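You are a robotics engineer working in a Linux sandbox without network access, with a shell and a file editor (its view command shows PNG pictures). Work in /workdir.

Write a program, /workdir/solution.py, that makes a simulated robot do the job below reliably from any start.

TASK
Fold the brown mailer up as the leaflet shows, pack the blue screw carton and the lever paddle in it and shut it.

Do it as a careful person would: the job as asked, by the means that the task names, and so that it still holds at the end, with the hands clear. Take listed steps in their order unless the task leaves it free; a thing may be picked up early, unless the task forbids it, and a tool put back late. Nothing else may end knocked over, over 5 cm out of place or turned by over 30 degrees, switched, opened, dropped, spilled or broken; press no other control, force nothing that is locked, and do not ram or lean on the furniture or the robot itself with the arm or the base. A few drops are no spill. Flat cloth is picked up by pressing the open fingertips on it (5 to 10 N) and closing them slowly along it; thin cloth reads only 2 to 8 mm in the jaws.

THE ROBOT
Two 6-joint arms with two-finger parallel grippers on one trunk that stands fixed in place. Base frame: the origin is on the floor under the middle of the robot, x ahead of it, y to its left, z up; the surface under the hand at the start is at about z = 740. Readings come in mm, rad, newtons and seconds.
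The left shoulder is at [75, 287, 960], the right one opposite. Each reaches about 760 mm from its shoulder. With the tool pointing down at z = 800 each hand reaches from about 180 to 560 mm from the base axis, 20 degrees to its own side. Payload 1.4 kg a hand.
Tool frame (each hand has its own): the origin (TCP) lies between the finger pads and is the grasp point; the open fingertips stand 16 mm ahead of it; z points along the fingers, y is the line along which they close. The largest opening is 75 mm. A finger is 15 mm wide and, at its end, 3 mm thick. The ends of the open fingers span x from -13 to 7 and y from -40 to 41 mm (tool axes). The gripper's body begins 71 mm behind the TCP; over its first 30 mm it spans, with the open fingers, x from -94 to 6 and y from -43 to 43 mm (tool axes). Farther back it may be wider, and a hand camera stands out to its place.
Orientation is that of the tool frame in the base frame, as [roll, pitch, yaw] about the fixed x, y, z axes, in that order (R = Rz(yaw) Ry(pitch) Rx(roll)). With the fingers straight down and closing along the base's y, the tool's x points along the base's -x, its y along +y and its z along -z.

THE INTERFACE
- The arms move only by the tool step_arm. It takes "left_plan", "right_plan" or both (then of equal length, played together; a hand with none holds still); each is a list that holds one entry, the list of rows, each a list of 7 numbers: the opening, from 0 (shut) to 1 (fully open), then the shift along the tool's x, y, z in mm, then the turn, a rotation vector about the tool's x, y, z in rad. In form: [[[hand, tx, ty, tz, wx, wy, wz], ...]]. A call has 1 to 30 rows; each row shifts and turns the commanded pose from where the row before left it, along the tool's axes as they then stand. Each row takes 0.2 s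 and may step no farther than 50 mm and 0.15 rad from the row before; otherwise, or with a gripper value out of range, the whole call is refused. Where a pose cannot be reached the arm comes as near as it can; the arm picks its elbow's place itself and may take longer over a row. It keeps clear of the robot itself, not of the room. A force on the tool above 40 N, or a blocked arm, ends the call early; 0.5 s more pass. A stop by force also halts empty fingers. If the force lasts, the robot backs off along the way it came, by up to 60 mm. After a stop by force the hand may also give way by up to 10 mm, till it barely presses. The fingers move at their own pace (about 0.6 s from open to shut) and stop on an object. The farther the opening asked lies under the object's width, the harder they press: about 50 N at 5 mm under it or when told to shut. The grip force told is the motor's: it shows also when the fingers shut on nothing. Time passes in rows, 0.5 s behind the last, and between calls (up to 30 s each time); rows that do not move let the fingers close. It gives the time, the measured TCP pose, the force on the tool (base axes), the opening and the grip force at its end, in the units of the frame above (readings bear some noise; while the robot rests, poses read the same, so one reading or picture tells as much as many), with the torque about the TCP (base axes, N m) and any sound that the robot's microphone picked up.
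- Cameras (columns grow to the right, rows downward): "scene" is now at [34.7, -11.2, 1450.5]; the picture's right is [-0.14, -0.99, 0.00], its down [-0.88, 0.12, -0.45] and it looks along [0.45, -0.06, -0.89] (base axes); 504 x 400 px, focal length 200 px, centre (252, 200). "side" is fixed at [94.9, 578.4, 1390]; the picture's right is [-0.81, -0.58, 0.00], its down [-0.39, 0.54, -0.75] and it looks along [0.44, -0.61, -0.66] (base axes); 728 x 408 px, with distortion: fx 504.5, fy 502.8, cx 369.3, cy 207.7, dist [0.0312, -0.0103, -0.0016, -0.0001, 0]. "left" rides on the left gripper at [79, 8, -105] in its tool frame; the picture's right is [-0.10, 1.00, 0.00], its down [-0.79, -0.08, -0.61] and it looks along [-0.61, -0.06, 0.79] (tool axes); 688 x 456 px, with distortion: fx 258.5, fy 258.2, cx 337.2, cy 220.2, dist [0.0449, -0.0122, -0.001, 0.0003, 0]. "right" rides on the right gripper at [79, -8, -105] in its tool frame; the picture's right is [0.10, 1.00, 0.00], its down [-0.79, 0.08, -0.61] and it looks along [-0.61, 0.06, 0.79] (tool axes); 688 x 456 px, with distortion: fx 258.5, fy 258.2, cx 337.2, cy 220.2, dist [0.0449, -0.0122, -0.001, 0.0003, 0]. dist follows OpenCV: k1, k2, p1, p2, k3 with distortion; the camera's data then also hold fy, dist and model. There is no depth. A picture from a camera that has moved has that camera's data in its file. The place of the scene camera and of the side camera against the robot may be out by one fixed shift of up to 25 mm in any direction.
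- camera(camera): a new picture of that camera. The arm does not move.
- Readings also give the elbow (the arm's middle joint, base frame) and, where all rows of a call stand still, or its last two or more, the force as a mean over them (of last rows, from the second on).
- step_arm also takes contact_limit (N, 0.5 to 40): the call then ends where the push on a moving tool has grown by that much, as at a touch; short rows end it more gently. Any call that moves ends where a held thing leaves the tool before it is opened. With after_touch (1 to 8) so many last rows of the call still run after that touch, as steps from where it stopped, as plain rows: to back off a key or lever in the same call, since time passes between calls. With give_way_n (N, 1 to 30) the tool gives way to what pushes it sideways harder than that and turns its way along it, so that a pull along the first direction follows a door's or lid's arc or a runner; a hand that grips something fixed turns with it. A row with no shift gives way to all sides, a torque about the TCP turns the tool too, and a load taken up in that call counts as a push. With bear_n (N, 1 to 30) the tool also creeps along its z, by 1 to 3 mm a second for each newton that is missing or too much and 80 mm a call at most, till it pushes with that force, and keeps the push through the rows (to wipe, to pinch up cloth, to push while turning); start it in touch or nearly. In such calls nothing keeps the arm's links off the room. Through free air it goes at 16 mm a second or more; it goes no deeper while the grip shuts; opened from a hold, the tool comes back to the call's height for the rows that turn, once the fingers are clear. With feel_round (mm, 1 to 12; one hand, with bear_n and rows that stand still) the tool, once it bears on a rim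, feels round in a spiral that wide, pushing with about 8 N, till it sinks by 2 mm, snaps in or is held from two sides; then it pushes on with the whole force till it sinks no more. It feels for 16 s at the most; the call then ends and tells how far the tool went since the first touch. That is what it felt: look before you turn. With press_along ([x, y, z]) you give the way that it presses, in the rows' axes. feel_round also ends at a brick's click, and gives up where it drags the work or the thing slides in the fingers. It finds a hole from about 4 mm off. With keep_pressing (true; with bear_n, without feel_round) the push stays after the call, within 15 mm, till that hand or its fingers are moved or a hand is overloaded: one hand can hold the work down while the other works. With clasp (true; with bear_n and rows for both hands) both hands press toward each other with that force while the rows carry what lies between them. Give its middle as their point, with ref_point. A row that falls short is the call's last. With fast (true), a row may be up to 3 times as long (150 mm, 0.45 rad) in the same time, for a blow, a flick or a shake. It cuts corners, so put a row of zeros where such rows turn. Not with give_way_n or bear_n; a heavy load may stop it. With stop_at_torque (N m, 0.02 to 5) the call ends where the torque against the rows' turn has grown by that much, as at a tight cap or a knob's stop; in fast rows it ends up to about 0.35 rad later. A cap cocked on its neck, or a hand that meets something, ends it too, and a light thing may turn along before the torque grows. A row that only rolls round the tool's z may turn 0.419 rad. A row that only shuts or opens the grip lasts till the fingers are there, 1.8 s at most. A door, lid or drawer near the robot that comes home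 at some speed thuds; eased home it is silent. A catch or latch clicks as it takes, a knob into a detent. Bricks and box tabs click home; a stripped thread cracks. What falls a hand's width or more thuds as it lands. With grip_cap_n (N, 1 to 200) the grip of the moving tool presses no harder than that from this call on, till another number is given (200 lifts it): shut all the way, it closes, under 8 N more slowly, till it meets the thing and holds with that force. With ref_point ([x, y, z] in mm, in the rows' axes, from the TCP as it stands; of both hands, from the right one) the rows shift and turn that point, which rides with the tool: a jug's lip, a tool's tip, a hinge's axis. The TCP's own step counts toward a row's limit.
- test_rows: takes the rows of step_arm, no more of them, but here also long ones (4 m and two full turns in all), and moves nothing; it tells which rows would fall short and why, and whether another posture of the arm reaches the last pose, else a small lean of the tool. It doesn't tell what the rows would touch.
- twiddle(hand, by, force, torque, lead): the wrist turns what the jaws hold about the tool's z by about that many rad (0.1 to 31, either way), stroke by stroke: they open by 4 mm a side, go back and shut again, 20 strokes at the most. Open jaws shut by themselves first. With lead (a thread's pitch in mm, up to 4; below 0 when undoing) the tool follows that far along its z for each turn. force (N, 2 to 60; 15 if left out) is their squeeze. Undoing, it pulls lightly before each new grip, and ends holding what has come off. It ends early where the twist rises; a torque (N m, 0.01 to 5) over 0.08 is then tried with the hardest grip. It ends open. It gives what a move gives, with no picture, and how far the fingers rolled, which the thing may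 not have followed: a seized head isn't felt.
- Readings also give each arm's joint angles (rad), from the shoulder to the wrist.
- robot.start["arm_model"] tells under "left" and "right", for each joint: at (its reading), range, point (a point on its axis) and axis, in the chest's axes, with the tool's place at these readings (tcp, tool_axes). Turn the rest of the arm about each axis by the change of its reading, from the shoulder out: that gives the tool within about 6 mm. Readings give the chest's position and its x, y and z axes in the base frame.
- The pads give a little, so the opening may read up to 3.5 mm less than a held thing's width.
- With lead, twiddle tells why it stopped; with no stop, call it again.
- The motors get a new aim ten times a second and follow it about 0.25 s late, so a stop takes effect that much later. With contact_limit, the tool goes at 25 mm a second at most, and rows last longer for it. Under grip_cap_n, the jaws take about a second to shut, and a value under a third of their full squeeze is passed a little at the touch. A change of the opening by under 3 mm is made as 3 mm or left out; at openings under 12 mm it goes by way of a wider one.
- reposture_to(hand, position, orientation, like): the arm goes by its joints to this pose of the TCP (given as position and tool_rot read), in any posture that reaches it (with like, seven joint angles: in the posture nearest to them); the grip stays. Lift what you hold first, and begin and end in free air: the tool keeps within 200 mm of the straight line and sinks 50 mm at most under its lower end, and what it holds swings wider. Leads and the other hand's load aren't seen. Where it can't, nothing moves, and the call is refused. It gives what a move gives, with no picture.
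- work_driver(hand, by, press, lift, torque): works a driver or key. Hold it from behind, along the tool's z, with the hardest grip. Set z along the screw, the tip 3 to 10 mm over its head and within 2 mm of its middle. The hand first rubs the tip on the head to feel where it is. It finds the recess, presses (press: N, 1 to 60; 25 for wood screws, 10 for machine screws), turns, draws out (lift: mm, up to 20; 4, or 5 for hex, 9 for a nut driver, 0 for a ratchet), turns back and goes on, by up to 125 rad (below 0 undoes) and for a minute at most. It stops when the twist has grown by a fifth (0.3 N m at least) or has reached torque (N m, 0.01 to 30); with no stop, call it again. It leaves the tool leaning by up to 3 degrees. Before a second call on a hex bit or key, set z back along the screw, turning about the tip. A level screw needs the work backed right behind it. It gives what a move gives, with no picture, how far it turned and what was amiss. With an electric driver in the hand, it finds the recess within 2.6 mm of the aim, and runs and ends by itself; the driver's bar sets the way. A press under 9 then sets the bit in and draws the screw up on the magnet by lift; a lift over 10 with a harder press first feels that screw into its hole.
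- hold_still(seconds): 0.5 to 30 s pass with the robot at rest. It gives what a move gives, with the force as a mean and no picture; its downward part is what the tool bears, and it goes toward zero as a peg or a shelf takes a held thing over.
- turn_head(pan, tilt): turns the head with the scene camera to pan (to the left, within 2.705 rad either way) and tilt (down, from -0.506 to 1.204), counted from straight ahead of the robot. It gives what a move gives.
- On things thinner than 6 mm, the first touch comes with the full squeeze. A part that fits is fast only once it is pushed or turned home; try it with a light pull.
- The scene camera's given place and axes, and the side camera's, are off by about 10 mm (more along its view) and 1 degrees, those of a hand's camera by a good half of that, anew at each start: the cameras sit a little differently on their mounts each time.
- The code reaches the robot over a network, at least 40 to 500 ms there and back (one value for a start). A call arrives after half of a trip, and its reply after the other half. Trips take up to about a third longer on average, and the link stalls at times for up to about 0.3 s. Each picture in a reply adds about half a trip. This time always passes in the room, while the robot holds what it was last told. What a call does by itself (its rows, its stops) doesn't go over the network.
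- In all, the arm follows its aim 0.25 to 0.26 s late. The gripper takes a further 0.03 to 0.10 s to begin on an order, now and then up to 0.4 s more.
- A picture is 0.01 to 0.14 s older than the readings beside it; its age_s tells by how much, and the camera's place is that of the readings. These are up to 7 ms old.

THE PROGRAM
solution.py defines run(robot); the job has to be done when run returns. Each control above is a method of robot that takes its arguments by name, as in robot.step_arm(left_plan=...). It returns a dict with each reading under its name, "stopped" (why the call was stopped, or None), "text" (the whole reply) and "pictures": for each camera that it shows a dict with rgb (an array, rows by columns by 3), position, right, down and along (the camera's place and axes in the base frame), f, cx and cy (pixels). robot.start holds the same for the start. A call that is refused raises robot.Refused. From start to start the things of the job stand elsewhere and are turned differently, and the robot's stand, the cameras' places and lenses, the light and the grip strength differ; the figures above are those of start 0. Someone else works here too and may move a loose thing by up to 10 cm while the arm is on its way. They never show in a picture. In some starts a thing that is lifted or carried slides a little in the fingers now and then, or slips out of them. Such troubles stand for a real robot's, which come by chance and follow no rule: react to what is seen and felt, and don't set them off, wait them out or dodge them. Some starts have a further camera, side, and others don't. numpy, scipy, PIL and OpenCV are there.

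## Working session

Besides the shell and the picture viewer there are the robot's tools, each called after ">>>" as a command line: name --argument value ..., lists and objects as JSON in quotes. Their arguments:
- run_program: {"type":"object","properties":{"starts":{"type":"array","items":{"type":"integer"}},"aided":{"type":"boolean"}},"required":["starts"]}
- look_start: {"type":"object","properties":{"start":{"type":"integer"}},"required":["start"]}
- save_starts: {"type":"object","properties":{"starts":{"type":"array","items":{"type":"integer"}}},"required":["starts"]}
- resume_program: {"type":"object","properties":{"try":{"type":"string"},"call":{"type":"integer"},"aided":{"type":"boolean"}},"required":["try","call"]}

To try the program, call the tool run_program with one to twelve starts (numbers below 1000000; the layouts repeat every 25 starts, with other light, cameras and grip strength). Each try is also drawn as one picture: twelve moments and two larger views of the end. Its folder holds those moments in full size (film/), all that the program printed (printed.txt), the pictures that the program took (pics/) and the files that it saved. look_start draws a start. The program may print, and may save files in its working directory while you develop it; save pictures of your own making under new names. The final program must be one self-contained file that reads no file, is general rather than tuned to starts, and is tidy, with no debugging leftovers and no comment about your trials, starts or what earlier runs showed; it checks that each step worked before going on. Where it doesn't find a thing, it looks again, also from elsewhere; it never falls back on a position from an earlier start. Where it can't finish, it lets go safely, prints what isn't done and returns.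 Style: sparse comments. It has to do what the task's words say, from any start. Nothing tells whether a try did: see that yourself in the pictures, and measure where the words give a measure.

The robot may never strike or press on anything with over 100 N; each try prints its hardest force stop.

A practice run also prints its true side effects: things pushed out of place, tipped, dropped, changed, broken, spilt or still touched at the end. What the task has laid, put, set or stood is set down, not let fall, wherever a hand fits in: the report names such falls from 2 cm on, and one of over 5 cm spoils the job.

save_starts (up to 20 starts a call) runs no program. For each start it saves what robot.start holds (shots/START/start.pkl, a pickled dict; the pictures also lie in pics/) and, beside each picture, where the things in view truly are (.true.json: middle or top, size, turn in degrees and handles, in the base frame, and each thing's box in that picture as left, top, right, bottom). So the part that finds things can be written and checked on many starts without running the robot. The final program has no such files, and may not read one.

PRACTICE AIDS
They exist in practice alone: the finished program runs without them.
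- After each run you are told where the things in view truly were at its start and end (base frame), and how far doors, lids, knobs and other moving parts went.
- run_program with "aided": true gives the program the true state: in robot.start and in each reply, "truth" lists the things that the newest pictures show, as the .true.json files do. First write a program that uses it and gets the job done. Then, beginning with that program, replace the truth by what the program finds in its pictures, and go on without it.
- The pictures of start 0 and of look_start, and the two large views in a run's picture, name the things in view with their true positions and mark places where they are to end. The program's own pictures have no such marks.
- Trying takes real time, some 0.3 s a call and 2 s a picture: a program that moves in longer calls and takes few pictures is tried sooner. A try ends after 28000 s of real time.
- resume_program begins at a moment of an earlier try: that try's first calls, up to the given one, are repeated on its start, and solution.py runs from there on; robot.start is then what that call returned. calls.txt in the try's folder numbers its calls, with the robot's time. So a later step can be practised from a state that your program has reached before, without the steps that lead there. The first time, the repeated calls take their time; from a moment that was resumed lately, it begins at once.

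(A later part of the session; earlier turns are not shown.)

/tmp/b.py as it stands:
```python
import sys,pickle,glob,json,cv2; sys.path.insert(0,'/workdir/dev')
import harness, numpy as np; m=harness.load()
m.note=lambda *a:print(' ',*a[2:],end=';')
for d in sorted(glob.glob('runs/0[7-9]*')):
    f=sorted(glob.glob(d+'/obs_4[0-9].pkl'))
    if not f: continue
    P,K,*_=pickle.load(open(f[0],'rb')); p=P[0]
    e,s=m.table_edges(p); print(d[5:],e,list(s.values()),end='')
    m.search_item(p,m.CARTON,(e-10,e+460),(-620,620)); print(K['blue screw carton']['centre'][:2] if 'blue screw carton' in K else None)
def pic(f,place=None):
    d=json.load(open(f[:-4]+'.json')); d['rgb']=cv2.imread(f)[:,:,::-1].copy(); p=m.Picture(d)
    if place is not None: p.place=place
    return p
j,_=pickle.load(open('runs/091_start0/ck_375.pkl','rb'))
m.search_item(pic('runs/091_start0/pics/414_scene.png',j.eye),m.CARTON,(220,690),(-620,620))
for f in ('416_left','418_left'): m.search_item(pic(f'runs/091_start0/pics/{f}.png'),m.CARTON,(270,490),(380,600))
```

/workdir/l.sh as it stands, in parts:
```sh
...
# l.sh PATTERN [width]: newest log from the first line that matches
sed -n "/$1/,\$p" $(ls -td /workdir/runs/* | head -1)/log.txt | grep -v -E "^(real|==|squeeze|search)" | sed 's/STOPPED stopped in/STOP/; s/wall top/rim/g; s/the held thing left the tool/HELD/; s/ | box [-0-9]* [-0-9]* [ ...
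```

```bash
cd /workdir; grep -h -E "^#[0-9]+ (over|in) " runs/09[1-7]*/log.txt runs/08[0-9]*/log.txt -H | sed 's/runs\///; s/\/log.txt//' | cut -c1-150 | head -120
```

```text
091_start0:#302 over | box -1 -1 0 | Rfe=90 Rinner=72 Router=90 Rwall top=15 | tip -18 30 68 off -6 -0 2 F -8 7 -5 o50 g1
091_start0:#304 in | box -1 -1 0 | Rbe=90 Rinner=118 | tip -19 36 25 off -10 3 4 F -6 5 -9 o66 g0
091_start0:#353 over | box -0 -1 -0 | Lbe=90 Lfe=90 Linner=64 Louter=90 Lwall top=29 | tip -20 -24 65 off -7 6 -0 F -10 -8 -4 o50 g0
091_start0:#355 in | box -0 -1 -0 | Linner=107 Lwall top=27 | tip -19 -25 23 off -10 8 2 F -10 -10 -13 o67 g2
091_start1:#304 over | box -1 0 1 | Rbe=90 Rfe=90 Rinner=60 Router=90 Rwall top=26 | tip -18 29 68 off -5 -1 3 F -8 12 -6 o50 g0
091_start1:#306 in | box -1 1 1 | Rinner=114 | tip -16 33 22 off -7 0 1 F -6 8 -10 o67 g1
091_start2:#273 over | box -1 0 -0 | Rfe=90 Rinner=74 Router=90 Rwall top=17 | tip -20 28 68 off -7 -2 2 F -8 6 -5 o50 g0
091_start2:#275 in | box -1 0 -0 | Rinner=114 Rwall top=15 | tip -21 32 24 off -12 -1 3 F -7 8 -12 o66 g1
091_start2:#318 over | box 0 -1 -1 | Lbe=90 Lfe=90 Linner=56 Louter=90 Lwall top=38 | tip -18 -26 64 off -5 4 -1 F -12 -8 -4 o50 g0
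091_start2:#320 in | box 0 -1 -1 | Linner=86 Lwall top=52 | tip -16 -26 22 off -7 7 1 F -12 -10 -13 o66 g1
091_start4:#277 over | box -0 -1 0 | Rfe=90 Rinner=66 Router=90 Rwall top=22 | tip -20 32 68 off -7 2 3 F -8 8 -6 o50 g0
091_start4:#279 in | box -0 -0 0 | Rinner=111 | tip -20 36 25 off -11 3 4 F -7 8 -11 o66 g1
091_start4:#322 over | box 0 -1 -1 | Lbe=90 Lfe=90 Linner=60 Louter=90 Lwall top=25 | tip -18 -32 68 off -5 -2 2 F -10 -7 -5 o50 g0
091_start4:#324 in | box 0 -1 -1 | Linner=112 Louter=85 Lwall top=21 | tip -15 -32 23 off -6 1 2 F -11 -8 -13 o66 g2
094_start10:#299 over | box -1 0 1 | Rbe=90 Rfe=90 Rinner=72 Router=90 Rwall top=16 | tip -19 28 69 off -6 -2 3 F -8 9 -8 o50 g0
094_start10:#300 in | box -1 0 1 | Rinner=120 | tip -17 34 24 off -8 1 3 F -8 8 -11 o66 g1
094_start10:#351 over | box 0 0 -0 | Lbe=90 Lfe=90 Linner=62 Louter=90 Lwall top=28 | tip -20 -29 68 off -7 1 2 F -8 -10 -5 o50 g1
094_start10:#352 in | box 0 0 -0 | Linner=105 Louter=86 Lwall top=25 | tip -18 -28 24 off -9 5 3 F -10 -12 -14 o66 g2
094_start11:#277 over | box -0 -1 1 | Rbe=90 Rfe=90 Rinner=81 Router=90 Rwall top=14 | tip -19 22 62 off -6 -8 -4 F -5 14 -6 o50 g0
094_start11:#278 in | box -0 -1 1 | Rinner=119 | tip -18 27 22 off -9 -6 1 F -4 14 -16 o67 g3
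094_start11:#321 over | box 1 -0 0 | Lbe=90 Lfe=90 Linner=71 Louter=90 Lwall top=18 | tip -20 -29 67 off -7 1 1 F -11 -5 -4 o50 g1
094_start11:#322 in | box 1 -0 0 | Lfe=87 Linner=104 Louter=65 Lwall top=13 | tip -3 -28 17 off 6 5 -4 F -14 -10 -11 o66 g2
094_start11:#368 over | box 1 0 0 | Lbe=89 Lfe=89 Linner=94 Louter=84 Lwall top=10 | tip -16 -24 61 off -3 6 -5 F -9 -6 -4 o50 g1
094_start11:#369 in | box 1 0 0 | Lfe=87 Linner=105 Louter=64 Lwall top=13 | tip -2 -24 15 off 7 9 -6 F -16 -13 -13 o66 g1
094_start11:#416 over | box 1 -1 1 | Lbe=89 Lfe=89 Linner=94 Louter=85 Lwall top=10 | tip -17 -25 60 off -4 5 -5 F -10 -6 -3 o50 g0
094_start11:#417 in | box 1 -1 1 | Lfe=87 Linner=105 Louter=65 Lwall top=12 | tip -3 -29 17 off 6 4 -4 F -13 -8 -10 o66 g1
094_start11:#463 over | box 1 -0 1 | Lbe=89 Lfe=89 Linner=96 Louter=82 Lwall top=10 | tip -15 -22 61 off -2 8 -5 F -13 -11 -5 o50 g0
094_start11:#464 in | box 1 -0 1 | Lfe=87 Linner=105 Louter=64 Lwall top=12 | tip -2 -26 16 off 7 7 -5 F -16 -13 -12 o66 g1
094_start11:#511 over | box 1 -0 0 | Lfe=89 Linner=96 Louter=83 Lwall top=10 | tip -15 -22 59 off -2 8 -7 F -11 -10 -2 o50 g0
094_start11:#512 in | box 1 -0 0 | Lfe=87 Linner=105 Louter=64 Lwall top=13 | tip -1 -25 16 off 8 8 -5 F -16 -13 -12 o66 g2
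094_start6:#288 over | box 0 -2 0 | Rfe=90 Rinner=69 Router=90 Rwall top=18 | tip -18 30 69 off -5 0 4 F -12 13 -11 o50 g1
094_start6:#289 in | box 0 -2 0 | Rbe=90 Rinner=115 | tip -17 36 25 off -8 3 4 F -9 8 -15 o66 g1
094_start6:#331 over | box -0 -1 -1 | Lbe=90 Lfe=90 Linner=61 Louter=90 Lwall top=28 Rwall top=87 | tip -18 -30 66 off -5 0 1 F -7 -8 -5 o50 g0
094_start6:#332 in | box -0 -1 -1 | Linner=113 Lwall top=27 | tip -16 -27 22 off -7 6 1 F -9 -13 -15 o66 g2
094_start8:#287 over | box -1 -1 0 | Rfe=90 Rinner=80 Router=90 Rwall top=18 | tip -22 28 68 off -9 -2 2 F -5 9 -4 o50 g1
094_start8:#288 in | box -1 0 0 | Rinner=116 | tip -19 33 29 off -10 -0 8 F -6 11 -16 o66 g2
094_start8:#359 over | box 1 -1 -0 | Linner=54 | tip -8 -14 48 off 5 16 -17 F -8 -10 -2 o50 g0
094_start8:#360 in | box 1 -1 -0 |  | tip -6 -21 11 off 3 12 -10 F -7 -8 -9 o66 g0
094_start8:#406 over | box 1 -1 0 |  | tip -12 -13 49 off 1 17 -17 F -6 -10 -2 o50 g0
094_start8:#407 in | box 1 -1 0 |  | tip -5 -21 11 off 4 12 -10 F -9 -10 -10 o66 g0
094_start8:#453 over | box 1 -1 1 |  | tip -11 -10 49 off 2 20 -17 F -9 -15 -4 o50 g0
094_start8:#454 in | box 1 -1 1 | Lfe=76 | tip -7 -19 11 off 2 14 -10 F -8 -10 -11 o66 g0
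094_start8:#500 over | box 1 -1 1 | Linner=56 | tip -11 -9 49 off 2 21 -16 F -9 -16 -7 o50 g0
094_start8:#501 in | box 1 -1 1 | Lfe=79 | tip -6 -16 10 off 3 17 -11 F -11 -14 -13 o66 g0
094_start8:#548 over | box 1 -1 0 |  | tip -10 -12 49 off 3 18 -17 F -9 -12 -5 o50 g0
094_start8:#549 in | box 1 -1 0 |  | tip -7 -17 11 off 2 16 -10 F -12 -15 -13 o66 g0
094_start9:#286 over | box 0 0 1 | Lbe=84 Rbe=90 Rfe=90 Rinner=71 Router=90 Rwall top=19 | tip -19 29 68 off -6 -1 2 F -8 8 -4 o50 g0
094_start9:#287 in | box 0 0 1 | Rinner=118 | tip -17 36 25 off -8 3 4 F -8 7 -10 o66 g1
094_start9:#328 over | box 0 -1 0 | Lbe=90 Lfe=90 Linner=58 Louter=90 Lwall top=28 | tip -17 -30 67 off -4 0 1 F -8 -9 -5 o50 g0
094_start9:#329 in | box 0 -1 0 | back=88 Linner=110 Lwall top=24 | tip -16 -28 22 off -7 5 1 F -9 -11 -13 o66 g1
095_start11:#264 over | box -0 1 1 | Rbe=90 Rfe=90 Rinner=64 Router=90 Rwall top=20 | tip -19 30 70 off -6 0 4 F -9 10 -6 o50 g0
095_start11:#265 in | box -0 1 1 | Rinner=118 | tip -22 37 25 off -7 4 4 F -9 8 -9 o50 g1
095_start11:#314 over | box 1 0 0 | Lbe=90 Lfe=90 Linner=35 Louter=90 Lwall top=52 | tip -20 -28 66 off -7 2 1 F -7 -9 -5 o50 g0
095_start11:#315 in | box 1 0 0 | Linner=45 Lwall top=98 | tip -22 -28 17 off -7 5 -4 F -6 -6 -8 o50 g2
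095_start12:#279 over | box -0 -1 -0 | Rbe=90 Rfe=90 Rinner=39 Router=90 Rwall top=44 | tip -18 32 70 off -5 2 4 F -8 7 -8 o50 g1
095_start12:#280 in | box -0 -1 -0 | Rinner=93 Rwall top=48 | tip -21 35 24 off -6 2 3 F -8 8 -12 o50 g0
095_start12:#322 over | box 1 -1 -0 | Lbe=90 Lfe=90 Linner=44 Louter=90 Lwall top=40 | tip -19 -28 70 off -6 2 4 F -11 -12 -7 o50 g0
095_start12:#323 in | box 1 -1 -0 | Lwall top=98 | tip -23 -27 20 off -8 6 -1 F -9 -9 -11 o51 g2
095_start3:#285 over | box -1 -0 0 | Rfe=90 Rinner=62 Router=90 Rwall top=27 | tip -19 30 68 off -6 -0 2 F -9 9 -6 o50 g0
095_start3:#286 in | box -1 -0 0 | Rinner=113 | tip -22 37 26 off -7 4 5 F -9 8 -10 o50 g1
095_start3:#340 over | box -1 -1 -0 | Lbe=90 Lfe=90 Linner=44 Louter=90 Lwall top=48 | tip -16 -27 64 off -3 3 -1 F -9 -7 -5 o51 g1
095_start3:#341 in | box -1 -1 -0 | Linner=49 Louter=89 Lwall top=98 | tip -17 -27 18 off -2 6 -3 F -11 -10 -11 o51 g1
095_start7:#270 over | box -1 -1 1 | Rbe=90 Rfe=90 Rinner=49 Router=90 Rwall top=41 | tip -19 28 66 off -6 -2 0 F -6 12 -3 o50 g0
095_start7:#271 in | box -1 -1 1 | Rinner=97 Rwall top=46 | tip -22 32 23 off -7 -1 2 F -5 9 -11 o50 g1
095_start7:#313 over | box 0 -1 1 | Lbe=90 Lfe=90 Linner=65 Louter=90 Lwall top=20 | tip -18 -27 66 off -5 3 1 F -7 -9 -7 o51 g0
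095_start7:#314 in | box 0 -1 1 | Linner=122 Louter=87 Lwall top=17 | tip -19 -27 20 off -4 6 -1 F -10 -11 -12 o51 g2
095_start8:#281 over | box -1 -0 1 | Rfe=90 Rinner=58 Router=90 Rwall top=34 | tip -21 36 73 off -9 6 7 F -6 4 -4 o50 g1
095_start8:#282 in | box -1 -0 1 | Rinner=105 | tip -22 40 30 off -7 7 9 F -11 10 -11 o50 g2
095_start8:#340 over | box 0 -1 -0 | Lfe=90 Linner=55 Louter=90 Lwall top=32 | tip -22 -27 68 off -9 3 3 F -7 -8 -6 o50 g0
095_start8:#341 in | box 0 -1 -0 | Linner=108 Louter=88 | tip -24 -27 22 off -9 6 1 F -7 -9 -12 o50 g2
095_start8:#369 over | box 1 -0 -0 | Lfe=88 Linner=86 Louter=79 Lwall top=27 | tip -15 -22 57 off -2 8 -9 F -8 -6 -0 o50 g0
095_start8:#370 in | box 1 -0 -0 | back=89 Linner=104 Louter=88 Lwall top=36 | tip -24 -28 22 off -9 5 1 F -8 -10 -12 o50 g1
097_start10:#329 over | box -1 0 0 | Rinner=16 Router=2 Rwall top=44 | tip -13 15 53 off -0 -15 -13 F -7 10 -4 o50 g0
097_start10:#330 in | box -1 0 0 | Rfe=81 | tip -11 20 10 off 4 -13 -11 F -6 6 -9 o50 g0
097_start10:#357 over | box -1 -0 -0 | Rwall top=47 | tip -14 16 55 off -1 -14 -11 F -7 8 -6 o50 g0
097_start10:#358 in | box -1 -0 -0 |  | tip -9 17 10 off 6 -16 -11 F -9 11 -11 o50 g0
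097_start10:#385 over | box -1 -1 0 |  | tip -13 14 53 off 0 -16 -13 F -7 12 -6 o50 g0
097_start10:#386 in | box -1 -1 0 |  | tip -11 19 10 off 4 -14 -11 F -7 8 -12 o50 g0
097_start10:#413 over | box -1 -0 -0 | Rwall top=49 | tip -12 15 54 off 1 -15 -12 F -7 9 -6 o50 g0
097_start10:#414 in | box -1 -0 -0 |  | tip -10 16 10 off 5 -17 -11 F -7 11 -12 o50 g0
097_start10:#441 over | box -1 -0 -0 |  | tip -14 15 53 off -1 -15 -13 F -6 11 -4 o50 g0
097_start10:#442 in | box -1 -0 -0 |  | tip -11 16 10 off 4 -17 -11 F -8 12 -12 o50 g0
097_start13:#284 over | box -0 -1 0 | Rfe=90 Rinner=36 Router=90 Rwall top=39 | tip -13 38 75 off -0 8 9 F -10 11 -7 o50 g1
097_start13:#285 in | box 1 1 1 | Rinner=88 Rwall top=52 | tip -19 41 27 off -4 8 6 F -10 9 -8 o50 g0
097_start13:#329 over | box 13 11 -5 | Lbe=91 Lfe=90 Linner=16 Louter=90 Lwall top=9 | tip 11 -36 66 off 24 -6 1 F -14 -15 -12 o49 g0
097_start13:#330 in | box 26 32 -15 | Linner=23 Lwall top=27 | tip -8 -69 72 off 7 -36 51 F -13 -17 -24 o49 g0
097_start13:#355 over | box 1 -2 0 | Lfe=90 Linner=33 Louter=90 Lwall top=61 | tip -16 -26 61 off -3 4 -5 F -6 -9 -5 o50 g1
097_start13:#356 in | box 1 -2 0 | Linner=47 Lwall top=99 | tip -16 -29 18 off -1 4 -3 F -8 -9 -10 o51 g2
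097_start14:#282 over | box -1 -1 -0 | Rbe=90 Rfe=90 Rinner=52 Router=90 Rwall top=40 | tip -18 27 66 off -5 -3 0 F -6 8 -7 o50 g0
097_start14:#283 in | box -1 -0 -0 | Rinner=101 Rwall top=43 | tip -18 32 23 off -3 -1 2 F -6 7 -12 o50 g1
097_start14:#324 over | box 0 -1 -0 | Lbe=90 Lfe=90 Linner=55 Louter=90 Lwall top=27 | tip -20 -34 70 off -7 -4 4 F -8 -7 -3 o50 g0
097_start14:#325 in | box 0 -1 -0 | Linner=114 Louter=86 Lwall top=24 | tip -21 -33 24 off -6 -0 3 F -10 -9 -11 o51 g2
097_start3:#305 over | box -0 0 0 | Rfe=90 Rinner=76 Router=90 Rwall top=15 | tip -18 28 67 off -5 -2 1 F -7 12 -7 o50 g0
097_start3:#306 in | box -1 0 0 | Rinner=123 | tip -24 36 26 off -9 3 5 F -6 9 -13 o50 g1
097_start3:#333 over | box -1 0 -1 | Rfe=88 Rinner=97 Router=84 Rwall top=9 | tip -16 23 60 off -4 -7 -6 F -5 11 -6 o50 g0
097_start3:#334 in | box -1 0 0 | Rinner=127 Router=88 Rwall top=11 | tip -21 32 25 off -6 -1 4 F -4 11 -14 o50 g1
097_start3:#361 over | box -1 0 -0 | Rfe=88 Rinner=98 Router=81 Rwall top=9 | tip -14 25 60 off -1 -5 -5 F -6 14 -6 o51 g1
097_start3:#362 in | box 0 4 3 | Lbe=85 Rbe=89 Rinner=127 Router=88 Rwall top=11 | tip -21 41 27 off -6 8 6 F -3 7 -10 o50 g0
097_start3:#410 over | box -0 -0 -1 | Lbe=90 Lfe=90 Linner=57 Louter=90 Lwall top=29 | tip -20 -31 69 off -7 -1 4 F -8 -8 -6 o50 g0
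097_start3:#411 in | box -0 -0 -1 | Linner=112 Lwall top=25 | tip -24 -31 25 off -9 2 4 F -8 -9 -14 o50 g2
097_start7:#270 over | box 0 -1 0 | Rbe=90 Rfe=90 Rinner=36 Router=90 Rwall top=48 | tip -10 32 67 off 3 2 2 F -11 16 -8 o50 g0
097_start7:#271 in | box 0 -1 0 | Rinner=90 Rwall top=55 | tip -16 37 23 off -1 4 2 F -8 9 -13 o50 g0
097_start7:#314 over | box 1 -1 -0 | Lbe=90 Lfe=90 Linner=56 Louter=90 Lwall top=24 | tip -19 -33 71 off -6 -3 5 F -7 -8 -4 o51 g0
097_start7:#315 in | box 1 -1 -0 | Linner=118 Louter=87 Lwall top=20 | tip -21 -31 21 off -6 2 0 F -7 -8 -9 o50 g1
097_start7:#339 over | box 1 -1 0 | Lfe=89 Linner=85 Louter=85 | tip -16 -25 62 off -3 5 -4 F -7 -8 -4 o50 g0
097_start7:#340 in | box 1 -1 0 | Linner=118 Louter=87 Lwall top=20 | tip -20 -28 20 off -5 5 -1 F -9 -9 -11 o50 g1
080_start10:#338 over | box -1 -1 0 | Rbe=90 Rfe=90 Rinner=64 Router=90 Rwall top=23 | tip -20 29 70 off -7 -1 4 F -9 8 -8 o50 g0
080_start10:#340 in | box -1 0 0 | front=86 Rinner=111 | tip -20 32 24 off -11 -1 3 F -8 8 -12 o67 g1
080_start3:#310 over | box -1 1 0 | Rbe=90 Rfe=90 Rinner=68 Router=90 Rwall top=16 | tip -18 33 71 off -5 3 5 F -10 9 -6 o50 g0
080_start3:#312 in | box -0 0 0 | Rinner=119 | tip -17 36 26 off -8 3 5 F -10 9 -11 o66 g1
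082_start3:#306 over | box -1 -0 -0 | Rbe=90 Rfe=90 Rinner=77 Router=90 Rwall top=14 | tip -21 27 66 off -8 -3 0 F -10 8 -5 o50 g1
082_start3:#308 in | box -1 1 -0 | front=89 Rinner=116 Rwall top=12 | tip -21 32 25 off -12 -1 4 F -12 11 -13 o66 g2
083_start3:#306 over | box -1 0 0 | Rbe=90 Rfe=90 Rinner=77 Router=90 Rwall top=15 | tip -20 26 65 off -7 -4 -0 F -12 9 -5 o50 g0
083_start3:#308 in | box -1 0 0 | front=89 Rinner=117 | tip -19 33 25 off -10 -0 4 F -12 11 -13 o66 g2
084_start3:#305 over | box -1 1 0 | Rbe=90 Rfe=90 Rinner=78 Router=90 Rwall top=15 | tip -20 27 65 off -8 -3 -1 F -11 7 -3 o50 g1
084_start3:#307 in | box -1 1 0 | front=89 Rinner=115 | tip -21 31 25 off -12 -2 4 F -13 12 -13 o66 g1
085_start3:#306 over | box -1 0 0 | Rbe=90 Rfe=90 Rinner=77 Router=90 Rwall top=16 | tip -20 26 66 off -7 -4 -0 F -12 8 -5 o50 g1
085_start3:#308 in | box -1 0 0 | front=89 Rinner=116 | tip -20 32 25 off -11 -1 4 F -12 11 -13 o66 g2
085_start3:#357 over | box -0 -0 -0 | Lbe=90 Lfe=90 Linner=52 Louter=90 Lwall top=39 | tip -19 -29 66 off -6 1 1 F -9 -5 -2 o50 g0
085_start3:#359 in | box -0 -0 -0 | Linner=50 Lwall top=91 | tip -15 -29 18 off -6 4 -3 F -9 -7 -9 o66 g0
```

```bash
cd /workdir; ls runs/097_start10 | head -30; ls runs/097_start10/pics | sed -n 1,400p | awk -F_ '$1>290 && $1<346' | grep png | tr '\n' ' '; sed -n 325,332p runs/097_start10/calls.txt | cut -c1-200
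```

```text
calls.txt
ck_0.pkl
ck_116.pkl
ck_125.pkl
ck_139.pkl
ck_165.pkl
ck_190.pkl
ck_199.pkl
ck_218.pkl
ck_251.pkl
ck_285.pkl
ck_3.pkl
ck_345.pkl
ck_373.pkl
ck_401.pkl
ck_429.pkl
ck_43.pkl
ck_457.pkl
ck_58.pkl
ck_60.pkl
ck_69.pkl
ck_80.pkl
ck_90.pkl
ck_92.pkl
ck_94.pkl
film
film.png
log.txt
obs_116.pkl
obs_125.pkl
291_scene.png 300_scene.png 318_scene.png 327_scene.png 342_scene.png 325 607.2 s step_arm
326 607.2 s camera
327 610.6 s step_arm
328 612.5 s step_arm
329 618.2 s step_arm
330 620.7 s step_arm
331 621.9 s step_arm
332 623.1 s step_arm
```

```bash
cd /workdir; ls runs/097_start10/film runs/097_start10/*.jpg; ls runs/097_start10/pics | tr '\n' ' ' | cut -c1-1500; grep -n -A12 "^STEP 9" runs/097_start10/log.txt | cut -c1-200 | head -50;  python b.py 97_10 8-9 170
```

```text
runs/097_start10/sheet0.jpg
runs/097_start10/sheet1.jpg
runs/097_start10/sheet2.jpg

runs/097_start10/film:
00_0s.png
01_70s.png
02_121s.png
03_201s.png
04_330s.png
05_400s.png
06_460s.png
07_555s.png
08_661s.png
09_754s.png
10_807s.png
11_861s.png
000_left.json 000_left.png 000_right.json 000_right.png 000_scene.json 000_scene.png 000_side.json 000_side.png 003_scene.json 003_scene.png 005_left.json 005_left.png 008_left.json 008_left.png 010_left.json 010_left.png 013_left.json 013_left.png 015_left.json 015_left.png 018_left.json 018_left.png 020_left.json 020_left.png 022_left.json 022_left.png 025_left.json 025_left.png 030_right.json 030_right.png 032_right.json 032_right.png 034_right.json 034_right.png 037_right.json 037_right.png 039_right.json 039_right.png 042_right.json 042_right.png 044_right.json 044_right.png 046_right.json 046_right.png 049_right.json 049_right.png 051_scene.json 051_scene.png 052_scene.json 052_scene.png 054_scene.json 054_scene.png 056_left.json 056_left.png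 070_scene.json 070_scene.png 072_scene.json 072_scene.png 075_scene.json 075_scene.png 083_scene.json 083_scene.png 086_scene.json 086_scene.png 097_scene.json 097_scene.png 099_scene.json 099_scene.png 108_scene.json 108_scene.png 110_scene.json 110_scene.png 112_scene.json 112_scene.png 114_scene.json 114_scene.png 137_scene.json 137_scene.png 147_scene.json 147_scene.png 149_scene.json 149_scene.png 170_scene.json 170_scene.png 191_scene.json 191_scene.png 218_scene.json 218_scene.png 228_scene.json 228_scene.png 236_scene.json 236_scene.png 248_scene.json 248_scene.png 256_scene.json 256_scene.png 266_scene.json 266_scene.png 283_scene.json 283_scene.png 291_scene.json 291_scene.png 300_scene.json 300_scene.png 318_scene.json 3
129:STEP 9
130-== fold the right ears call 251 t 469.5
131-#259 obs err [0.3 0.8] 0.2 moved [-0.2  0.2] -0.1 share 83 back:62/62 lid:-18/-17 | 
132-#261 start | box -0 -1 -0 |  | tip 32 15 -55 off 6 -0 4 F 0 4 -48 o0 g41
133-#262 end | box -0 -1 -0 | back=76 Rbe=84 | tip 8 19 32 off 1 -8 7 F -6 6 13 o0 g40
134-#264 start | box -0 -1 -0 | Rbe=41 | tip 60 24 7 off 4 -4 1 F -6 0 20 o0 g41
135-#265 end | box -0 -1 -0 | back=63 Rbe=160 | tip -27 19 10 off 0 4 -1 F -9 -2 -11 o0 g40
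136-#267 back | box -0 -1 -0 | Rbe=83 | tip 62 70 46 off 6 1 -4 F 1 1 16 o0 g40
137-#268 obs err [0.3 0.8] 0.1 moved [-0.   0.1] -0.1 share 86 back:63/63 Rbe:84/83 | 
138-#272 start | box -0 -1 -0 |  | tip 120 -78 40 off 2 -1 -2 F -4 2 9 o54 g0
139-  [ 273 STOPPED stopped in row 7 (right hand): the held thing left the tool; the comma forces before [-1.3, 0.3, 19.8] [1.1, -1.7, -4.9] after [0.0, 0.7, 3.9] [-1.1, 1.6, 0.3] ]
140-#277 caught | box -0 -2 -1 | front=86 Rfe=5 | tip 137 -58 41 off 11 -3 -1 F -0 9 -3 o4 g0
141-#278 turned | box -0 -2 -0 | front=83 Rfe=157 | tip 52 -50 43 off 2 -1 -0 F 4 -8 5 o5 g5
== fold the left ears call 199 t 366.6
#207 obs err [0.4 0.6] -0.1 moved [-0.1  0. ] 0.0 share 83 back:74/73 lid:-22/-18 | 
  [ 209 STOP row 7 (left hand): the force on the tool passed its limit a forces before [-13.9, -0.9, 1.8] [-1.6, -1.6, 24.1] after [-0.7, -0.1, 0.6] [-0.3, -2.8, 4.6] ]
FAILED fold the left ears stopped in row 7 (left hand): the force on the tool passed its limit at 40 N (the readings are from after the stop); the commanded pose is now t
#218 obs err [0.2 0.2] 0.1 moved [ 2.9 -7.3] 5.2 share 96 Rfe:-39/-40 Lbe:-2/-5 Lfe:-37/-38 lid:-20/-17 back:80/81 Rbe:-4/-5 front:86/89 tuck flap:24/21 | back=81
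== fold the left ears call 218 t 400.2
#226 obs err [0.2 0.2] 0.1 moved [0. 0.] 0.0 share 83 back:80/79 lid:-20/-17 | back=79
#228 start | box -0 -0 -0 |  | tip 29 -16 -57 off 3 -1 1 F -4 1 -19 o0 g40
#229 end | box -0 -0 -0 | Lbe=88 | tip 8 -21 29 off 1 6 4 F -4 -7 12 o0 g41
#231 start | box -0 -0 -0 | Lbe=43 | tip 54 -27 8 off -1 1 2 F -3 6 -1 o0 g41
#232 end | box -0 -0 -0 | back=62 Lbe=170 | tip -35 -24 6 off -8 -9 -5 F -12 -0 -11 o0 g41
#234 back | box -0 -0 -0 | Lbe=88 | tip 50 -67 43 off 0 -2 -6 F 5 -7 11 o0 g41
#235 obs err [0.2 0.3] 0.1 moved [-0.  0.] -0.0 share 81 back:62/62 Lbe:89/88 | 
#238 start | box -0 -0 -0 |  | tip -119 -76 41 off -0 1 -1 F 6 2 10 o54 g0
#239 caught | box -0 -1 1 | front=84 Lfe=11 | tip -129 -57 40 off -3 -2 -2 F 5 13 0 o5 g0
#240 turned | box -2 1 -2 | front=81 Lfe=149 | tip -60 -43 39 off -10 6 -4 F -1 -2 9 o5 g48
  [ 241 STOP row 3 (left hand): HELD; the comman forces before [6.8, -4.1, -0.1] [0.7, 1.6, 21.8] after [-0.3, -2.7, -0.2] [-0.1, 0.0, 4.1] ]
#246 pinched front ear | box -2 1 -2 | front=88 Lfe=94 | tip -91 -17 38 off -5 0 -5 F 11 10 2 o2 g18
#251 obs err [0.5 0.6] 0.3 moved [-0.7  0.4] -1.9 share 91 back:63/62 lid:-19/-17 Lbe:89/88 | Lfe=86
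END 8@470 88 86 62 88
== fold the right ears call 251 t 469.5
#259 obs err [0.3 0.8] 0.2 moved [-0.2  0.2] -0.1 share 83 back:62/62 lid:-18/-17 | 
#261 start | box -0 -1 -0 |  | tip 32 15 -55 off 6 -0 4 F 0 4 -48 o0 g41
#262 end | box -0 -1 -0 | back=76 Rbe=84 | tip 8 19 32 off 1 -8 7 F -6 6 13 o0 g40
#264 start | box -0 -1 -0 | Rbe=41 | tip 60 24 7 off 4 -4 1 F -6 0 20 o0 g41
#265 end | box -0 -1 -0 | back=63 Rbe=160 | tip -27 19 10 off 0 4 -1 F -9 -2 -11 o0 g40
#267 back | box -0 -1 -0 | Rbe=83 | tip 62 70 46 off 6 1 -4 F 1 1 16 o0 g40
#268 obs err [0.3 0.8] 0.1 moved [-0.   0.1] -0.1 share 86 back:63/63 Rbe:84/83 | 
#272 start | box -0 -1 -0 |  | tip 120 -78 40 off 2 -1 -2 F -4 2 9 o54 g0
  [ 273 STOP row 7 (right hand): HELD; the comma forces before [-1.3, 0.3, 19.8] [1.1, -1.7, -4.9] after [0.0, 0.7, 3.9] [-1.1, 1.6, 0.3] ]
#277 caught | box -0 -2 -1 | front=86 Rfe=5 | tip 137 -58 41 off 11 -3 -1 F -0 9 -3 o4 g0
#278 turned | box -0 -2 -0 | front=83 Rfe=157 | tip 52 -50 43 off 2 -1 -0 F 4 -8 5 o5 g5
#280 pinched front ear | box 1 -1 -0 | front=88 Rfe=96 | tip 86 -19 44 off -0 -2 2 F -6 13 -1 o2 g18
#285 obs err [0.5 0. ] -0.1 moved [ 0.2 -1.8] -0.3 share 97 back:64/63 lid:-18/-17 Rbe:84/83 | Rfe=84
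END 9@540 83 84 63 88
```

```bash
cd /workdir; cat dev/p1_core.py
```

```text
"""Folds the roll-end mailer, packs the screw carton and the lever paddle, and shuts the lid."""
import re
from collections import namedtuple
from contextlib import suppress

import cv2
import numpy as np
from scipy.optimize import least_squares
from scipy.spatial.transform import Rotation

TABLE = 740.0
CARD = 3.0
JOINTS = [0, 1, 3, 4, 5, 6]
STIFFNESS = np.array([80, 80, 80, 10, 10, 10.0])
TIP = np.array([1.5, 0, 16.0])
BENT_ELBOW = 0.9  # with a straighter elbow the joints' friction reads as a large force
PLATFORM = (170, 890)  # how far ahead and how high the robot's platform stands
UP = np.array([0, 0, 1.0])


class Failed(Exception):
    pass


class Stopped(Failed):
    """A hand pressed too hard, or fell short of its aim."""

    def __init__(self, why, rows_left):
        super().__init__(why)
        self.short, self.rows_left = "reach" in why, rows_left


# ---------------------------------------------------------------- geometry

def turn(v):
    return Rotation.from_rotvec(v).as_matrix()


def turn_of(R):
    return Rotation.from_matrix(R).as_rotvec()


def about(axis, degrees):
    return turn(np.radians(degrees) * np.asarray(axis, float))


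def pose(p=(0, 0, 0), R=None):
    T = np.eye(4)
    T[:3, 3] = p
    if R is not None:
        T[:3, :3] = R
    return T


def inv(T):
    return pose(-T[:3, :3].T @ T[:3, 3], T[:3, :3].T)


def apply(T, P):
    return np.asarray(P, float) @ T[:3, :3].T + T[:3, 3]


def nudge(x):
    return pose(x[:3], turn(np.asarray(x[3:6]) / 1000))


def flat(x, y, yaw):
    return pose([x, y, TABLE], about(UP, yaw))


def yaw_of(T):
    return np.degrees(np.arctan2(T[1, 0], T[0, 0]))


def wrap(degrees):
    return (degrees + 180) % 360 - 180


def facing(heading=0, pitch=0, roll=0):
    """Fingers down, camera looking along heading; pitch swings them that way, roll to its left."""
    return about(UP, heading) @ about([1, 0, 0], roll) @ about([0, -1, 0], pitch) @ np.diag([-1.0, 1, -1])


def raised(T, dz):
    return pose(T[:3, 3] + dz * UP, T[:3, :3])


def between(A, B, t):
    R = A[:3, :3] @ turn(turn_of(A[:3, :3].T @ B[:3, :3]) * t)
    return pose(A[:3, 3] + (B[:3, 3] - A[:3, 3]) * t, R)


def gap(A, B):
    return np.linalg.norm(A[:3, 3] - B[:3, 3]), np.linalg.norm(turn_of(A[:3, :3].T @ B[:3, :3]))


def moved(A, B):
    distance, angle = gap(A, B)
    return distance + 120 * angle


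def unit(v):
    v = np.asarray(v, float)
    return v / (np.linalg.norm(v, axis=-1, keepdims=True) + 1e-9)


# ---------------------------------------------------------------- arms

class Arm:
    """One arm: its kinematics, its calibration and its joint friction."""

    press = 0
    SPREAD = np.array([10, 10, 8, 15, 15, 15, 20, 30, 30, 45, 35, 25, 5, 5, 8, 12, 12, 12, 2, 1.5, 1.5])
    PRIOR = np.r_[np.zeros(18), 4, 1.5, 1.5]

    def __init__(self, name, start):
        self.name, self.side = name, 1 if name == "left" else -1
        model = start["arm_model"][name]
        chest = pose(start["chest position"], np.array(start["chest axes"]).T)
        self.zero = np.array(model["at"])[JOINTS]
        self.range = np.array(model["range"])[JOINTS]
        self.points = apply(chest, np.array(model["point"])[JOINTS])
        self.axes = unit(np.array(model["axis"])[JOINTS] @ chest[:3, :3].T)
        self.home = chest @ pose(model["tcp"], Rotation.from_matrix(np.array(model["tool_axes"]).T).as_matrix())
        self.mount = inv(self.home) @ Picture(start["pictures"][name]).place
        self.cal = self.PRIOR.copy()
        self.q, self.aim = self.zero.copy(), self.zero.copy()
        self.sent = self.home.copy()
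        self.drag = {1: np.array([6, 21, 12, 19, 19, 15.0]) / 1000, -1: np.array([-6, -26, -19, -19, -19, -15.0]) / 1000}
        self.grip, self.press = 1.0, 0
        self.opening = 75.0
        self.goal = self.tip()

    def chain(self, q):
        T, axes, points = np.eye(4), [], []
        for R, p, a in zip(turn(self.axes * (q - self.zero)[:, None]), self.points, self.axes):
            axes.append(T[:3, :3] @ a)
            points.append(T[:3, :3] @ p + T[:3, 3])
            T = T @ pose(p - R @ p, R)
        return T @ self.home, np.array(axes), np.array(points)

    def jacobian(self, q, point=(0, 0, 0)):
        T, axes, points = self.chain(q)
        T = T @ pose(point)
        return T, np.vstack([np.cross(axes, T[:3, 3] - points).T, axes.T])

    def footing(self, cal):
        centre = pose([400, 0, 800])
        return centre @ nudge(cal[:6]) @ inv(centre)

    def lag(self):
        return self.aim - self.q

    def links(self, q=None, lag=None, cal=None):
        """Joint angles of the links: the readings, less the gears' play, plus the offsets."""
        q, lag = self.q if q is None else q, self.lag() if lag is None else lag
        cal = self.cal if cal is None else cal
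        return q + (cal[6:12] - np.r_[cal[18:21], 0, 0, 0] * np.tanh(lag / 0.005)) / 1000

    def tool(self, q=None, lag=None, cal=None):
        cal = self.cal if cal is None else cal
        return self.footing(cal) @ self.chain(self.links(q, lag, cal))[0]

    def tip(self):
        return self.tool() @ pose(TIP)

    def camera(self, q=None, lag=None, cal=None):
        cal = self.cal if cal is None else cal
        return self.tool(q, lag, cal) @ self.mount @ nudge(cal[12:18])

    def solve(self, T, q):
        """Link angles that put the fingertips at T, and how far they miss."""
        T = inv(self.footing(self.cal)) @ T
        limits = self.range + self.cal[6:12, None] / 1000 + [0.05, -0.05]
        limits[2, 0] = BENT_ELBOW
        weight = np.array([1, 1, 1, 200, 200, 200.0])
        for _ in range(50):
            F, J = self.jacobian(q, TIP)
            error = np.r_[T[:3, 3] - F[:3, 3], turn_of(T[:3, :3] @ F[:3, :3].T)] * weight
            if np.linalg.norm(error) < 0.05:
                break
            J = J * weight[:, None]
            step = np.linalg.solve(J.T @ J + 25 * np.eye(6), J.T @ error)
            q = np.clip(q + step * min(1, 0.4 / np.abs(step).max()), limits[:, 0], limits[:, 1])
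        return q, np.linalg.norm(error)

    def reaches(self, T):
        """Whether the fingertips get to T with camera and wrist clear of the robot's own platform."""
        q, miss = self.solve(T, self.links())
        F, axes, points = self.chain(q)
        wrist = apply(F, [-44, 0, -166])
        parts = np.array([(F @ self.mount)[:3, 3], wrist, points[3], wrist + 68 * unit(axes[4] * (axes[4] @ (points[4] - wrist)))])
        return miss < 1 and np.all(np.linalg.norm(np.maximum(parts[:, ::2] - PLATFORM, 0), axis=1) > (22, 36, 36, 36))

    def bearing(self, spot):
        d = np.asarray(spot)[:2] - self.points[0, :2]
        return np.degrees(np.arctan2(d[1], d[0]))

    def leaning(self, spot, heading, lean=0, sway=0, room=0):
        """A pose with the fingers leant away from the shoulder, and further if the reach needs it."""
        out = about(UP, self.bearing(spot))
        for extra in range(0, 70, 3):
            T = pose(spot, out @ about([1, 0, 0], sway) @ about([0, -1, 0], lean + extra) @ out.T @ facing(heading))
            if self.reaches(T) and self.reaches(raised(T, room)):
                return T
        raise Failed(f"the {self.name} hand cannot reach {np.round(spot)}")

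    def eased(self, T):
        """T, tipped away from the shoulder as far as the reach needs."""
        axis = about(UP, self.bearing(T[:3, 3])) @ [0, -1, 0]
        for extra in range(0, 70, 3):
            P = pose(T[:3, 3], about(axis, extra) @ T[:3, :3])
            if self.reaches(raised(P, 10)):
                return P
        raise Failed(f"the {self.name} hand cannot reach {np.round(T[:3, 3])}")

    def near(self, T):
        """The reachable pose that is nearest to T."""
        return self.footing(self.cal) @ self.chain(self.solve(T, self.links())[0])[0] @ pose(TIP)

    def above(self, T, height):
        return self.eased(raised(T, TABLE + height - T[2, 3]))

    def load(self, q):
        T, J = self.jacobian(q, [-44, 0, -130])
        return np.array([1, 0.35 + 0.65 * abs(J[2, 1]) / 380, 1, 1, 1, 1])

    def strength(self, T, most=30):
        """How hard the soft joints can press down at T before the arm counts as blocked."""
        q = self.solve(T, self.links())[0]
        J = self.jacobian(q, TIP)[1]
        give = J[:3] @ (J[2] / 1000 / STIFFNESS)
        return min(most, 100 / np.linalg.norm(give))

    def aims(self, path, pushes):
        """Motor aims along a path of fingertip poses, leading each joint by its friction."""
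        q = self.links()
        extreme, way, out = q.copy(), np.zeros(6), []
        slack = np.array([1.2, 1.5, 1.5, 3, 4, 6]) / 1000
        play = np.r_[self.cal[18:21], 0, 0, 0] / 1000
        for T, push in zip(path, pushes):
            q, miss = self.solve(T, q)
            if miss > 12:
                raise Failed(f"the {self.name} hand cannot reach {np.round(T[:3, 3])}")
            moved = q - extreme
            way = np.where(np.abs(moved) > slack, np.sign(moved), way)
            extreme = np.where(moved * way > 0, q, extreme)
            ahead, behind = self.drag[1] * self.load(q) + play, self.drag[-1] * self.load(q) - play
            lead = np.where(way > 0, ahead, np.where(way < 0, behind, np.clip(self.lag(), 0.6 * behind, 0.6 * ahead)))
            lead += self.jacobian(q, TIP)[1][:len(push)].T @ push / 1000 / STIFFNESS
            out.append(np.clip(q - self.cal[6:12] / 1000 + lead, self.range[:, 0] + 0.004, self.range[:, 1] - 0.004))
        self.way = way
        return out

    def learn(self, before):
        """Updates the friction from a move through free air."""
        lag = self.lag() / self.load(self.q)
        for j in range(6):
            way = int(self.way[j])
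            if way and (self.q[j] - before[j]) * way > 0.004 and 0.3 < lag[j] / self.drag[way][j] < 2.2:
                self.drag[way][j] += 0.3 * (lag[j] - self.drag[way][j])


class Rig:
    """Both arms and the cameras."""
    clicks = 0

    def __init__(self, robot):
        self.robot = robot
        self.left, self.right = Arm("left", robot.start), Arm("right", robot.start)
        self.arms = (self.left, self.right)
        self.clicks = 0

    def arm_at(self, side):
        return self.left if side > 0 else self.right

    def take(self, reply):
        for arm in self.arms:
            arm.q = np.array(reply[arm.name + "_joint angles"])[JOINTS]
            arm.opening = reply[arm.name + "_opening"]
        self.clicks += str(reply.get("heard")).count("click")
        return reply

    def send(self, aims, grips=None, carrying=False, **options):
        """Plays motor aims, one per row, for one or both arms."""
        grips = grips or {}
        rows, last, origin = {arm: [] for arm in aims}, {arm: arm.sent for arm in aims}, []
        for i in range(max(map(len, aims.values()))):
            new = {arm: arm.chain(q[min(i, len(q) - 1)])[0] for arm, q in aims.items()}
            parts = 1 + max(int(max(d / 49, a / 0.147)) for d, a in (gap(last[arm], new[arm]) for arm in aims))
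            for arm in aims:
                if arm in grips:
                    arm.grip = grips[arm][min(i, len(grips[arm]) - 1)]
                steps = [between(last[arm], new[arm], k / parts) for k in range(parts + 1)]
                for A, B in zip(steps, steps[1:]):
                    D = inv(A) @ B
                    rows[arm].append([float(v) for v in np.r_[arm.grip, D[:3, 3], turn_of(D[:3, :3])]])
            last, origin = new, origin + [i] * parts
        for k in range(0, len(origin), 30):
            reply = self.take(self.robot.step_arm(**{arm.name + "_plan": [r[k:k + 30]] for arm, r in rows.items()}, **options))
            trouble = reply["stopped"] or next((f"{key}: {reply[key]}" for key in reply if "out of reach" in key), None)
            if not trouble:
                continue
            holders = [arm for arm in self.arms if arm.press and arm not in aims and reply["stopped"]]
            self.resync(self.arms if reply["stopped"] else [self.anchor(arm, reply) for arm in aims])
            for arm in holders:
                self.bear(arm, arm.press)
            row = re.search(r"rows? (\d+)", trouble)
            i = origin[min(k + int(row[1]) - 1 if row else k + 29, len(origin) - 1)]
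            if "left the tool" in trouble and carrying:
                raise Failed("the hand has lost its load")
            if not ("left the tool" in trouble or any(arm.name in trouble for arm in holders)):
                raise Stopped(trouble, origin[-1] + 1 - i)
            aims, grips = ({arm: v[min(i, len(v) - 1):] for arm, v in d.items()} for d in (aims, grips))
            return self.send(aims, grips, carrying, **options)
        for arm, q in aims.items():
            arm.sent, arm.aim = last[arm], q[-1]

    def bear(self, arm, force):
        """Presses down where the fingertips stand, and keeps that up."""
        arm.press = 0
        for share in (0.6, 1, 1):
            self.follow({arm: [arm.tip()]}, push={arm: -share * force * UP})
        arm.press = force

    def anchor(self, arm, reply):
        """Sets the arm's command to where the arm stands."""
        with suppress(self.robot.Refused):
            self.take(self.robot.reposture_to(hand=arm.name, position=reply[arm.name + "_position"],
                                              orientation=reply[arm.name + "_tool_rot"], like=reply[arm.name + "_joint angles"]))
        return arm

    def resync(self, arms):
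        for arm in arms:
            arm.aim, arm.sent = arm.q.copy(), arm.chain(arm.q)[0]
            arm.goal = arm.tip()

    def follow(self, paths, push=None, grips=None, free=False, rest=1, chances=2, **options):
        """Takes the fingertips along paths (a pose per row), pushing with the given forces, or with less after an overload."""
        aims, before, forces = {}, {}, {}
        for arm, path in paths.items():
            force = (push or {}).get(arm, np.zeros(3))
            forces[arm] = np.broadcast_to(force, (len(path), np.shape(force)[-1]))
            aims[arm] = arm.aims(path, forces[arm])
            aims[arm] += aims[arm][-1:] * rest
            before[arm] = arm.q
        try:
            self.send(aims, grips, **options)
        except Stopped as stop:
            if stop.short and not push:
                misses = {arm: [moved(arm.goal, T) for T in path] for arm, path in paths.items()}
                onward = {arm: path[min(np.argmin(misses[arm]) + 3, len(path) - 1):] for arm, path in paths.items()}
                if max(miss[-1] for miss in misses.values()) < 20:
                    return
                if chances:
                    grips = grips and {arm: v[-1:] for arm, v in grips.items()}
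                    return self.follow({arm: self.line(arm.goal, path, 40) for arm, path in onward.items()}, None, grips, False, rest, chances - 1, **options)
            if not (chances and push and len(paths) == 1):
                raise
            i = min(len(aims[arm]) - stop.rows_left, len(path) - 1)
            ramp = self.line(arm.goal, [path[i]] * 3, 6)
            shares = np.clip(np.arange(len(ramp) + len(path) - i) - len(ramp) + 3, 0, 4)[:, None] / 5
            rows = np.r_[[i] * len(ramp), i:len(path)]
            grips = grips and {arm: [grips[arm][min(k, len(grips[arm]) - 1)] for k in rows]}
            return self.follow({arm: ramp + path[i:]}, {arm: shares * forces[arm][rows]}, grips, False, rest, chances - 1, **options)
        for arm, path in paths.items():
            arm.goal = path[-1]
            if free:
                arm.learn(before[arm])

    def line(self, start, poses, step):
        path = []
        for B in poses:
            distance, angle = gap(start, B)
            count = max(1, int(np.ceil(max(distance / step, angle / min(0.13, step / 100)))))
            path += [between(start, B, (i + 1) / count) for i in range(count)]
            start = B
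        return path

    def move(self, goals, step=40, free=True, exact=0, **options):
        """Straight lines through one or more poses for each arm; exact is a tolerance in mm."""
        paths = {arm: self.line(arm.goal, T if isinstance(T, list) else [T], step) for arm, T in goals.items()}
        self.follow(paths, free=free, **options)
        for _ in range(3 if exact else 0):
            off = {arm: [arm.goal] for arm in goals if gap(arm.tip(), arm.goal)[0] > exact}
            if not off:
                break
            self.trim(off)

    def travel(self, goals, **options):
        """Goes by the joints, rising on the way where the fingertips would dip."""
        paths = {}
        for arm, poses in goals.items():
            paths[arm], start = [], arm.goal
            a = arm.solve(start, arm.links())[0]
            for end in poses if isinstance(poses, list) else [poses]:
                b = arm.solve(end, a)[0]
                distance, angle = gap(start, end)
                count = 1 + int(max(distance / 40, angle / 0.125))
                for t in np.arange(1, count) / count:
                    T = arm.footing(arm.cal) @ arm.chain(a + (b - a) * t)[0] @ pose(TIP)
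                    lifted = raised(T, max(0, min(start[2, 3], end[2, 3]) - T[2, 3]))
                    paths[arm].append(lifted if arm.solve(lifted, a + (b - a) * t)[1] < 5 else T)
                paths[arm].append(end)
                a, start = b, end
        self.follow(paths, free=True, **options)

    def trim(self, arms):
        aims = {}
        for arm in arms:
            miss = arm.solve(arm.goal, arm.links())[0] - arm.links()
            fresh = arm.aims([arm.goal], np.zeros((1, 3)))[0]
            onward = (miss * arm.lag() > 0) & (np.abs(arm.lag()) > 0.5 * np.abs(fresh - arm.q - miss))
            aims[arm] = [np.where(onward, arm.aim + miss, fresh)] * 2
        self.send(aims)

    def jaws(self, grips, **options):
        self.send({arm: [arm.aim] * 2 for arm in grips}, {arm: [g] for arm, g in grips.items()}, **options)

    def look(self, arm=None):
        name = arm.name if arm else "scene"
        picture = Picture(self.robot.camera(camera=name)["pictures"][name])
        if arm:
            T, J = arm.jacobian(arm.q)
            now = picture.place @ inv(arm.mount)
            arm.q = arm.q + np.linalg.solve(J, np.r_[now[:3, 3] - T[:3, 3], turn_of(now[:3, :3] @ T[:3, :3].T)])
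            picture.arm, picture.q, picture.lag, picture.place = arm, arm.q.copy(), arm.lag(), arm.camera()
        return picture


# ---------------------------------------------------------------- pictures

class Picture:
    arm = cache = small = None

    def __init__(self, data):
        self.rgb = np.asarray(data["rgb"])
        self.focal = np.array([data["f"], data.get("fy", data["f"])])
        self.centre = np.array([data["cx"], data["cy"]])
        self.dist = np.array(data.get("dist", [0] * 5), float)
        axes = Rotation.from_matrix(np.array([data["right"], data["down"], data["along"]]).T).as_matrix()
        self.place = pose(data["position"], axes)

    def project(self, P, place=None):
        T = self.place if place is None else place
        c = (np.asarray(P, float) - T[:3, 3]) @ T[:3, :3]
        x, y = (c[..., i] / np.maximum(c[..., 2], 1e-2) for i in (0, 1))
        k1, k2, p1, p2, _ = self.dist
        r = np.minimum(x * x + y * y, 3.2)
        k = 1 + k1 * r + k2 * r * r
        xy = np.stack([x * k + 2 * p1 * x * y + p2 * (r + 2 * x * x), y * k + p1 * (r + 2 * y * y) + 2 * p2 * x * y], -1)
        return self.centre + self.focal * xy

    def sample(self, image, uv, outside=np.nan):
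        uv = np.clip(uv, -1e4, 1e4).astype(np.float32)
        return cv2.remap(image, uv[..., 0], uv[..., 1], cv2.INTER_LINEAR, borderValue=(outside,) * 3)

    def channels(self):
        """Brightness, red over blue, and that ratio relative to the card's, as told from the table's."""
        if self.cache is None:
            rgb = cv2.GaussianBlur(self.rgb.astype(np.float32), (0, 0), 0.7)
            light, red = rgb.mean(2) + 8, rgb[..., 0] - rgb[..., 2]
            warmth = np.where(light > 70, red / light, np.nan)
            table = self.sample(warmth, self.project(np.mgrid[340:660:8, -560:560:8, TABLE:TABLE + 1].T[0]))
            table = table[table < 0.05]
            self.cache = light, red, red / light - 0.64 - (np.percentile(table, 35) if table.size > 50 else -0.2)
        return self.cache

    def kinds(self):
        """A small map of the picture, 1 on card and -1 on the table, and its scale."""
        if self.small is None:
            light, _, tone = self.channels()
            kinds = ((tone > -0.22) & (light > 30)) - 1.0 * ((tone < -0.55) & (light > 60))
            zoom = 0.5 if self.arm else 1
            self.small = cv2.resize(kinds, None, fx=zoom, fy=zoom, interpolation=cv2.INTER_AREA), zoom
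        return self.small
```

```bash
cd /workdir; python - <<'E'
import cv2,numpy as np
d='runs/097_start10/'
a=cv2.imread(d+'film/08_661s.png'); print(a.shape)
ims=[cv2.resize(cv2.imread(d+f'pics/{n}_scene.png')[110:290,130:380],None,fx=3,fy=3,interpolation=cv2.INTER_CUBIC) for n in ('327','342')]
top=np.hstack(ims); a=cv2.resize(a,(top.shape[1],int(a.shape[0]*top.shape[1]/a.shape[1])))
cv2.imwrite('v/t.png',np.vstack([top,a[100:800]]))
E
```

```text
(400, 640, 3)
```

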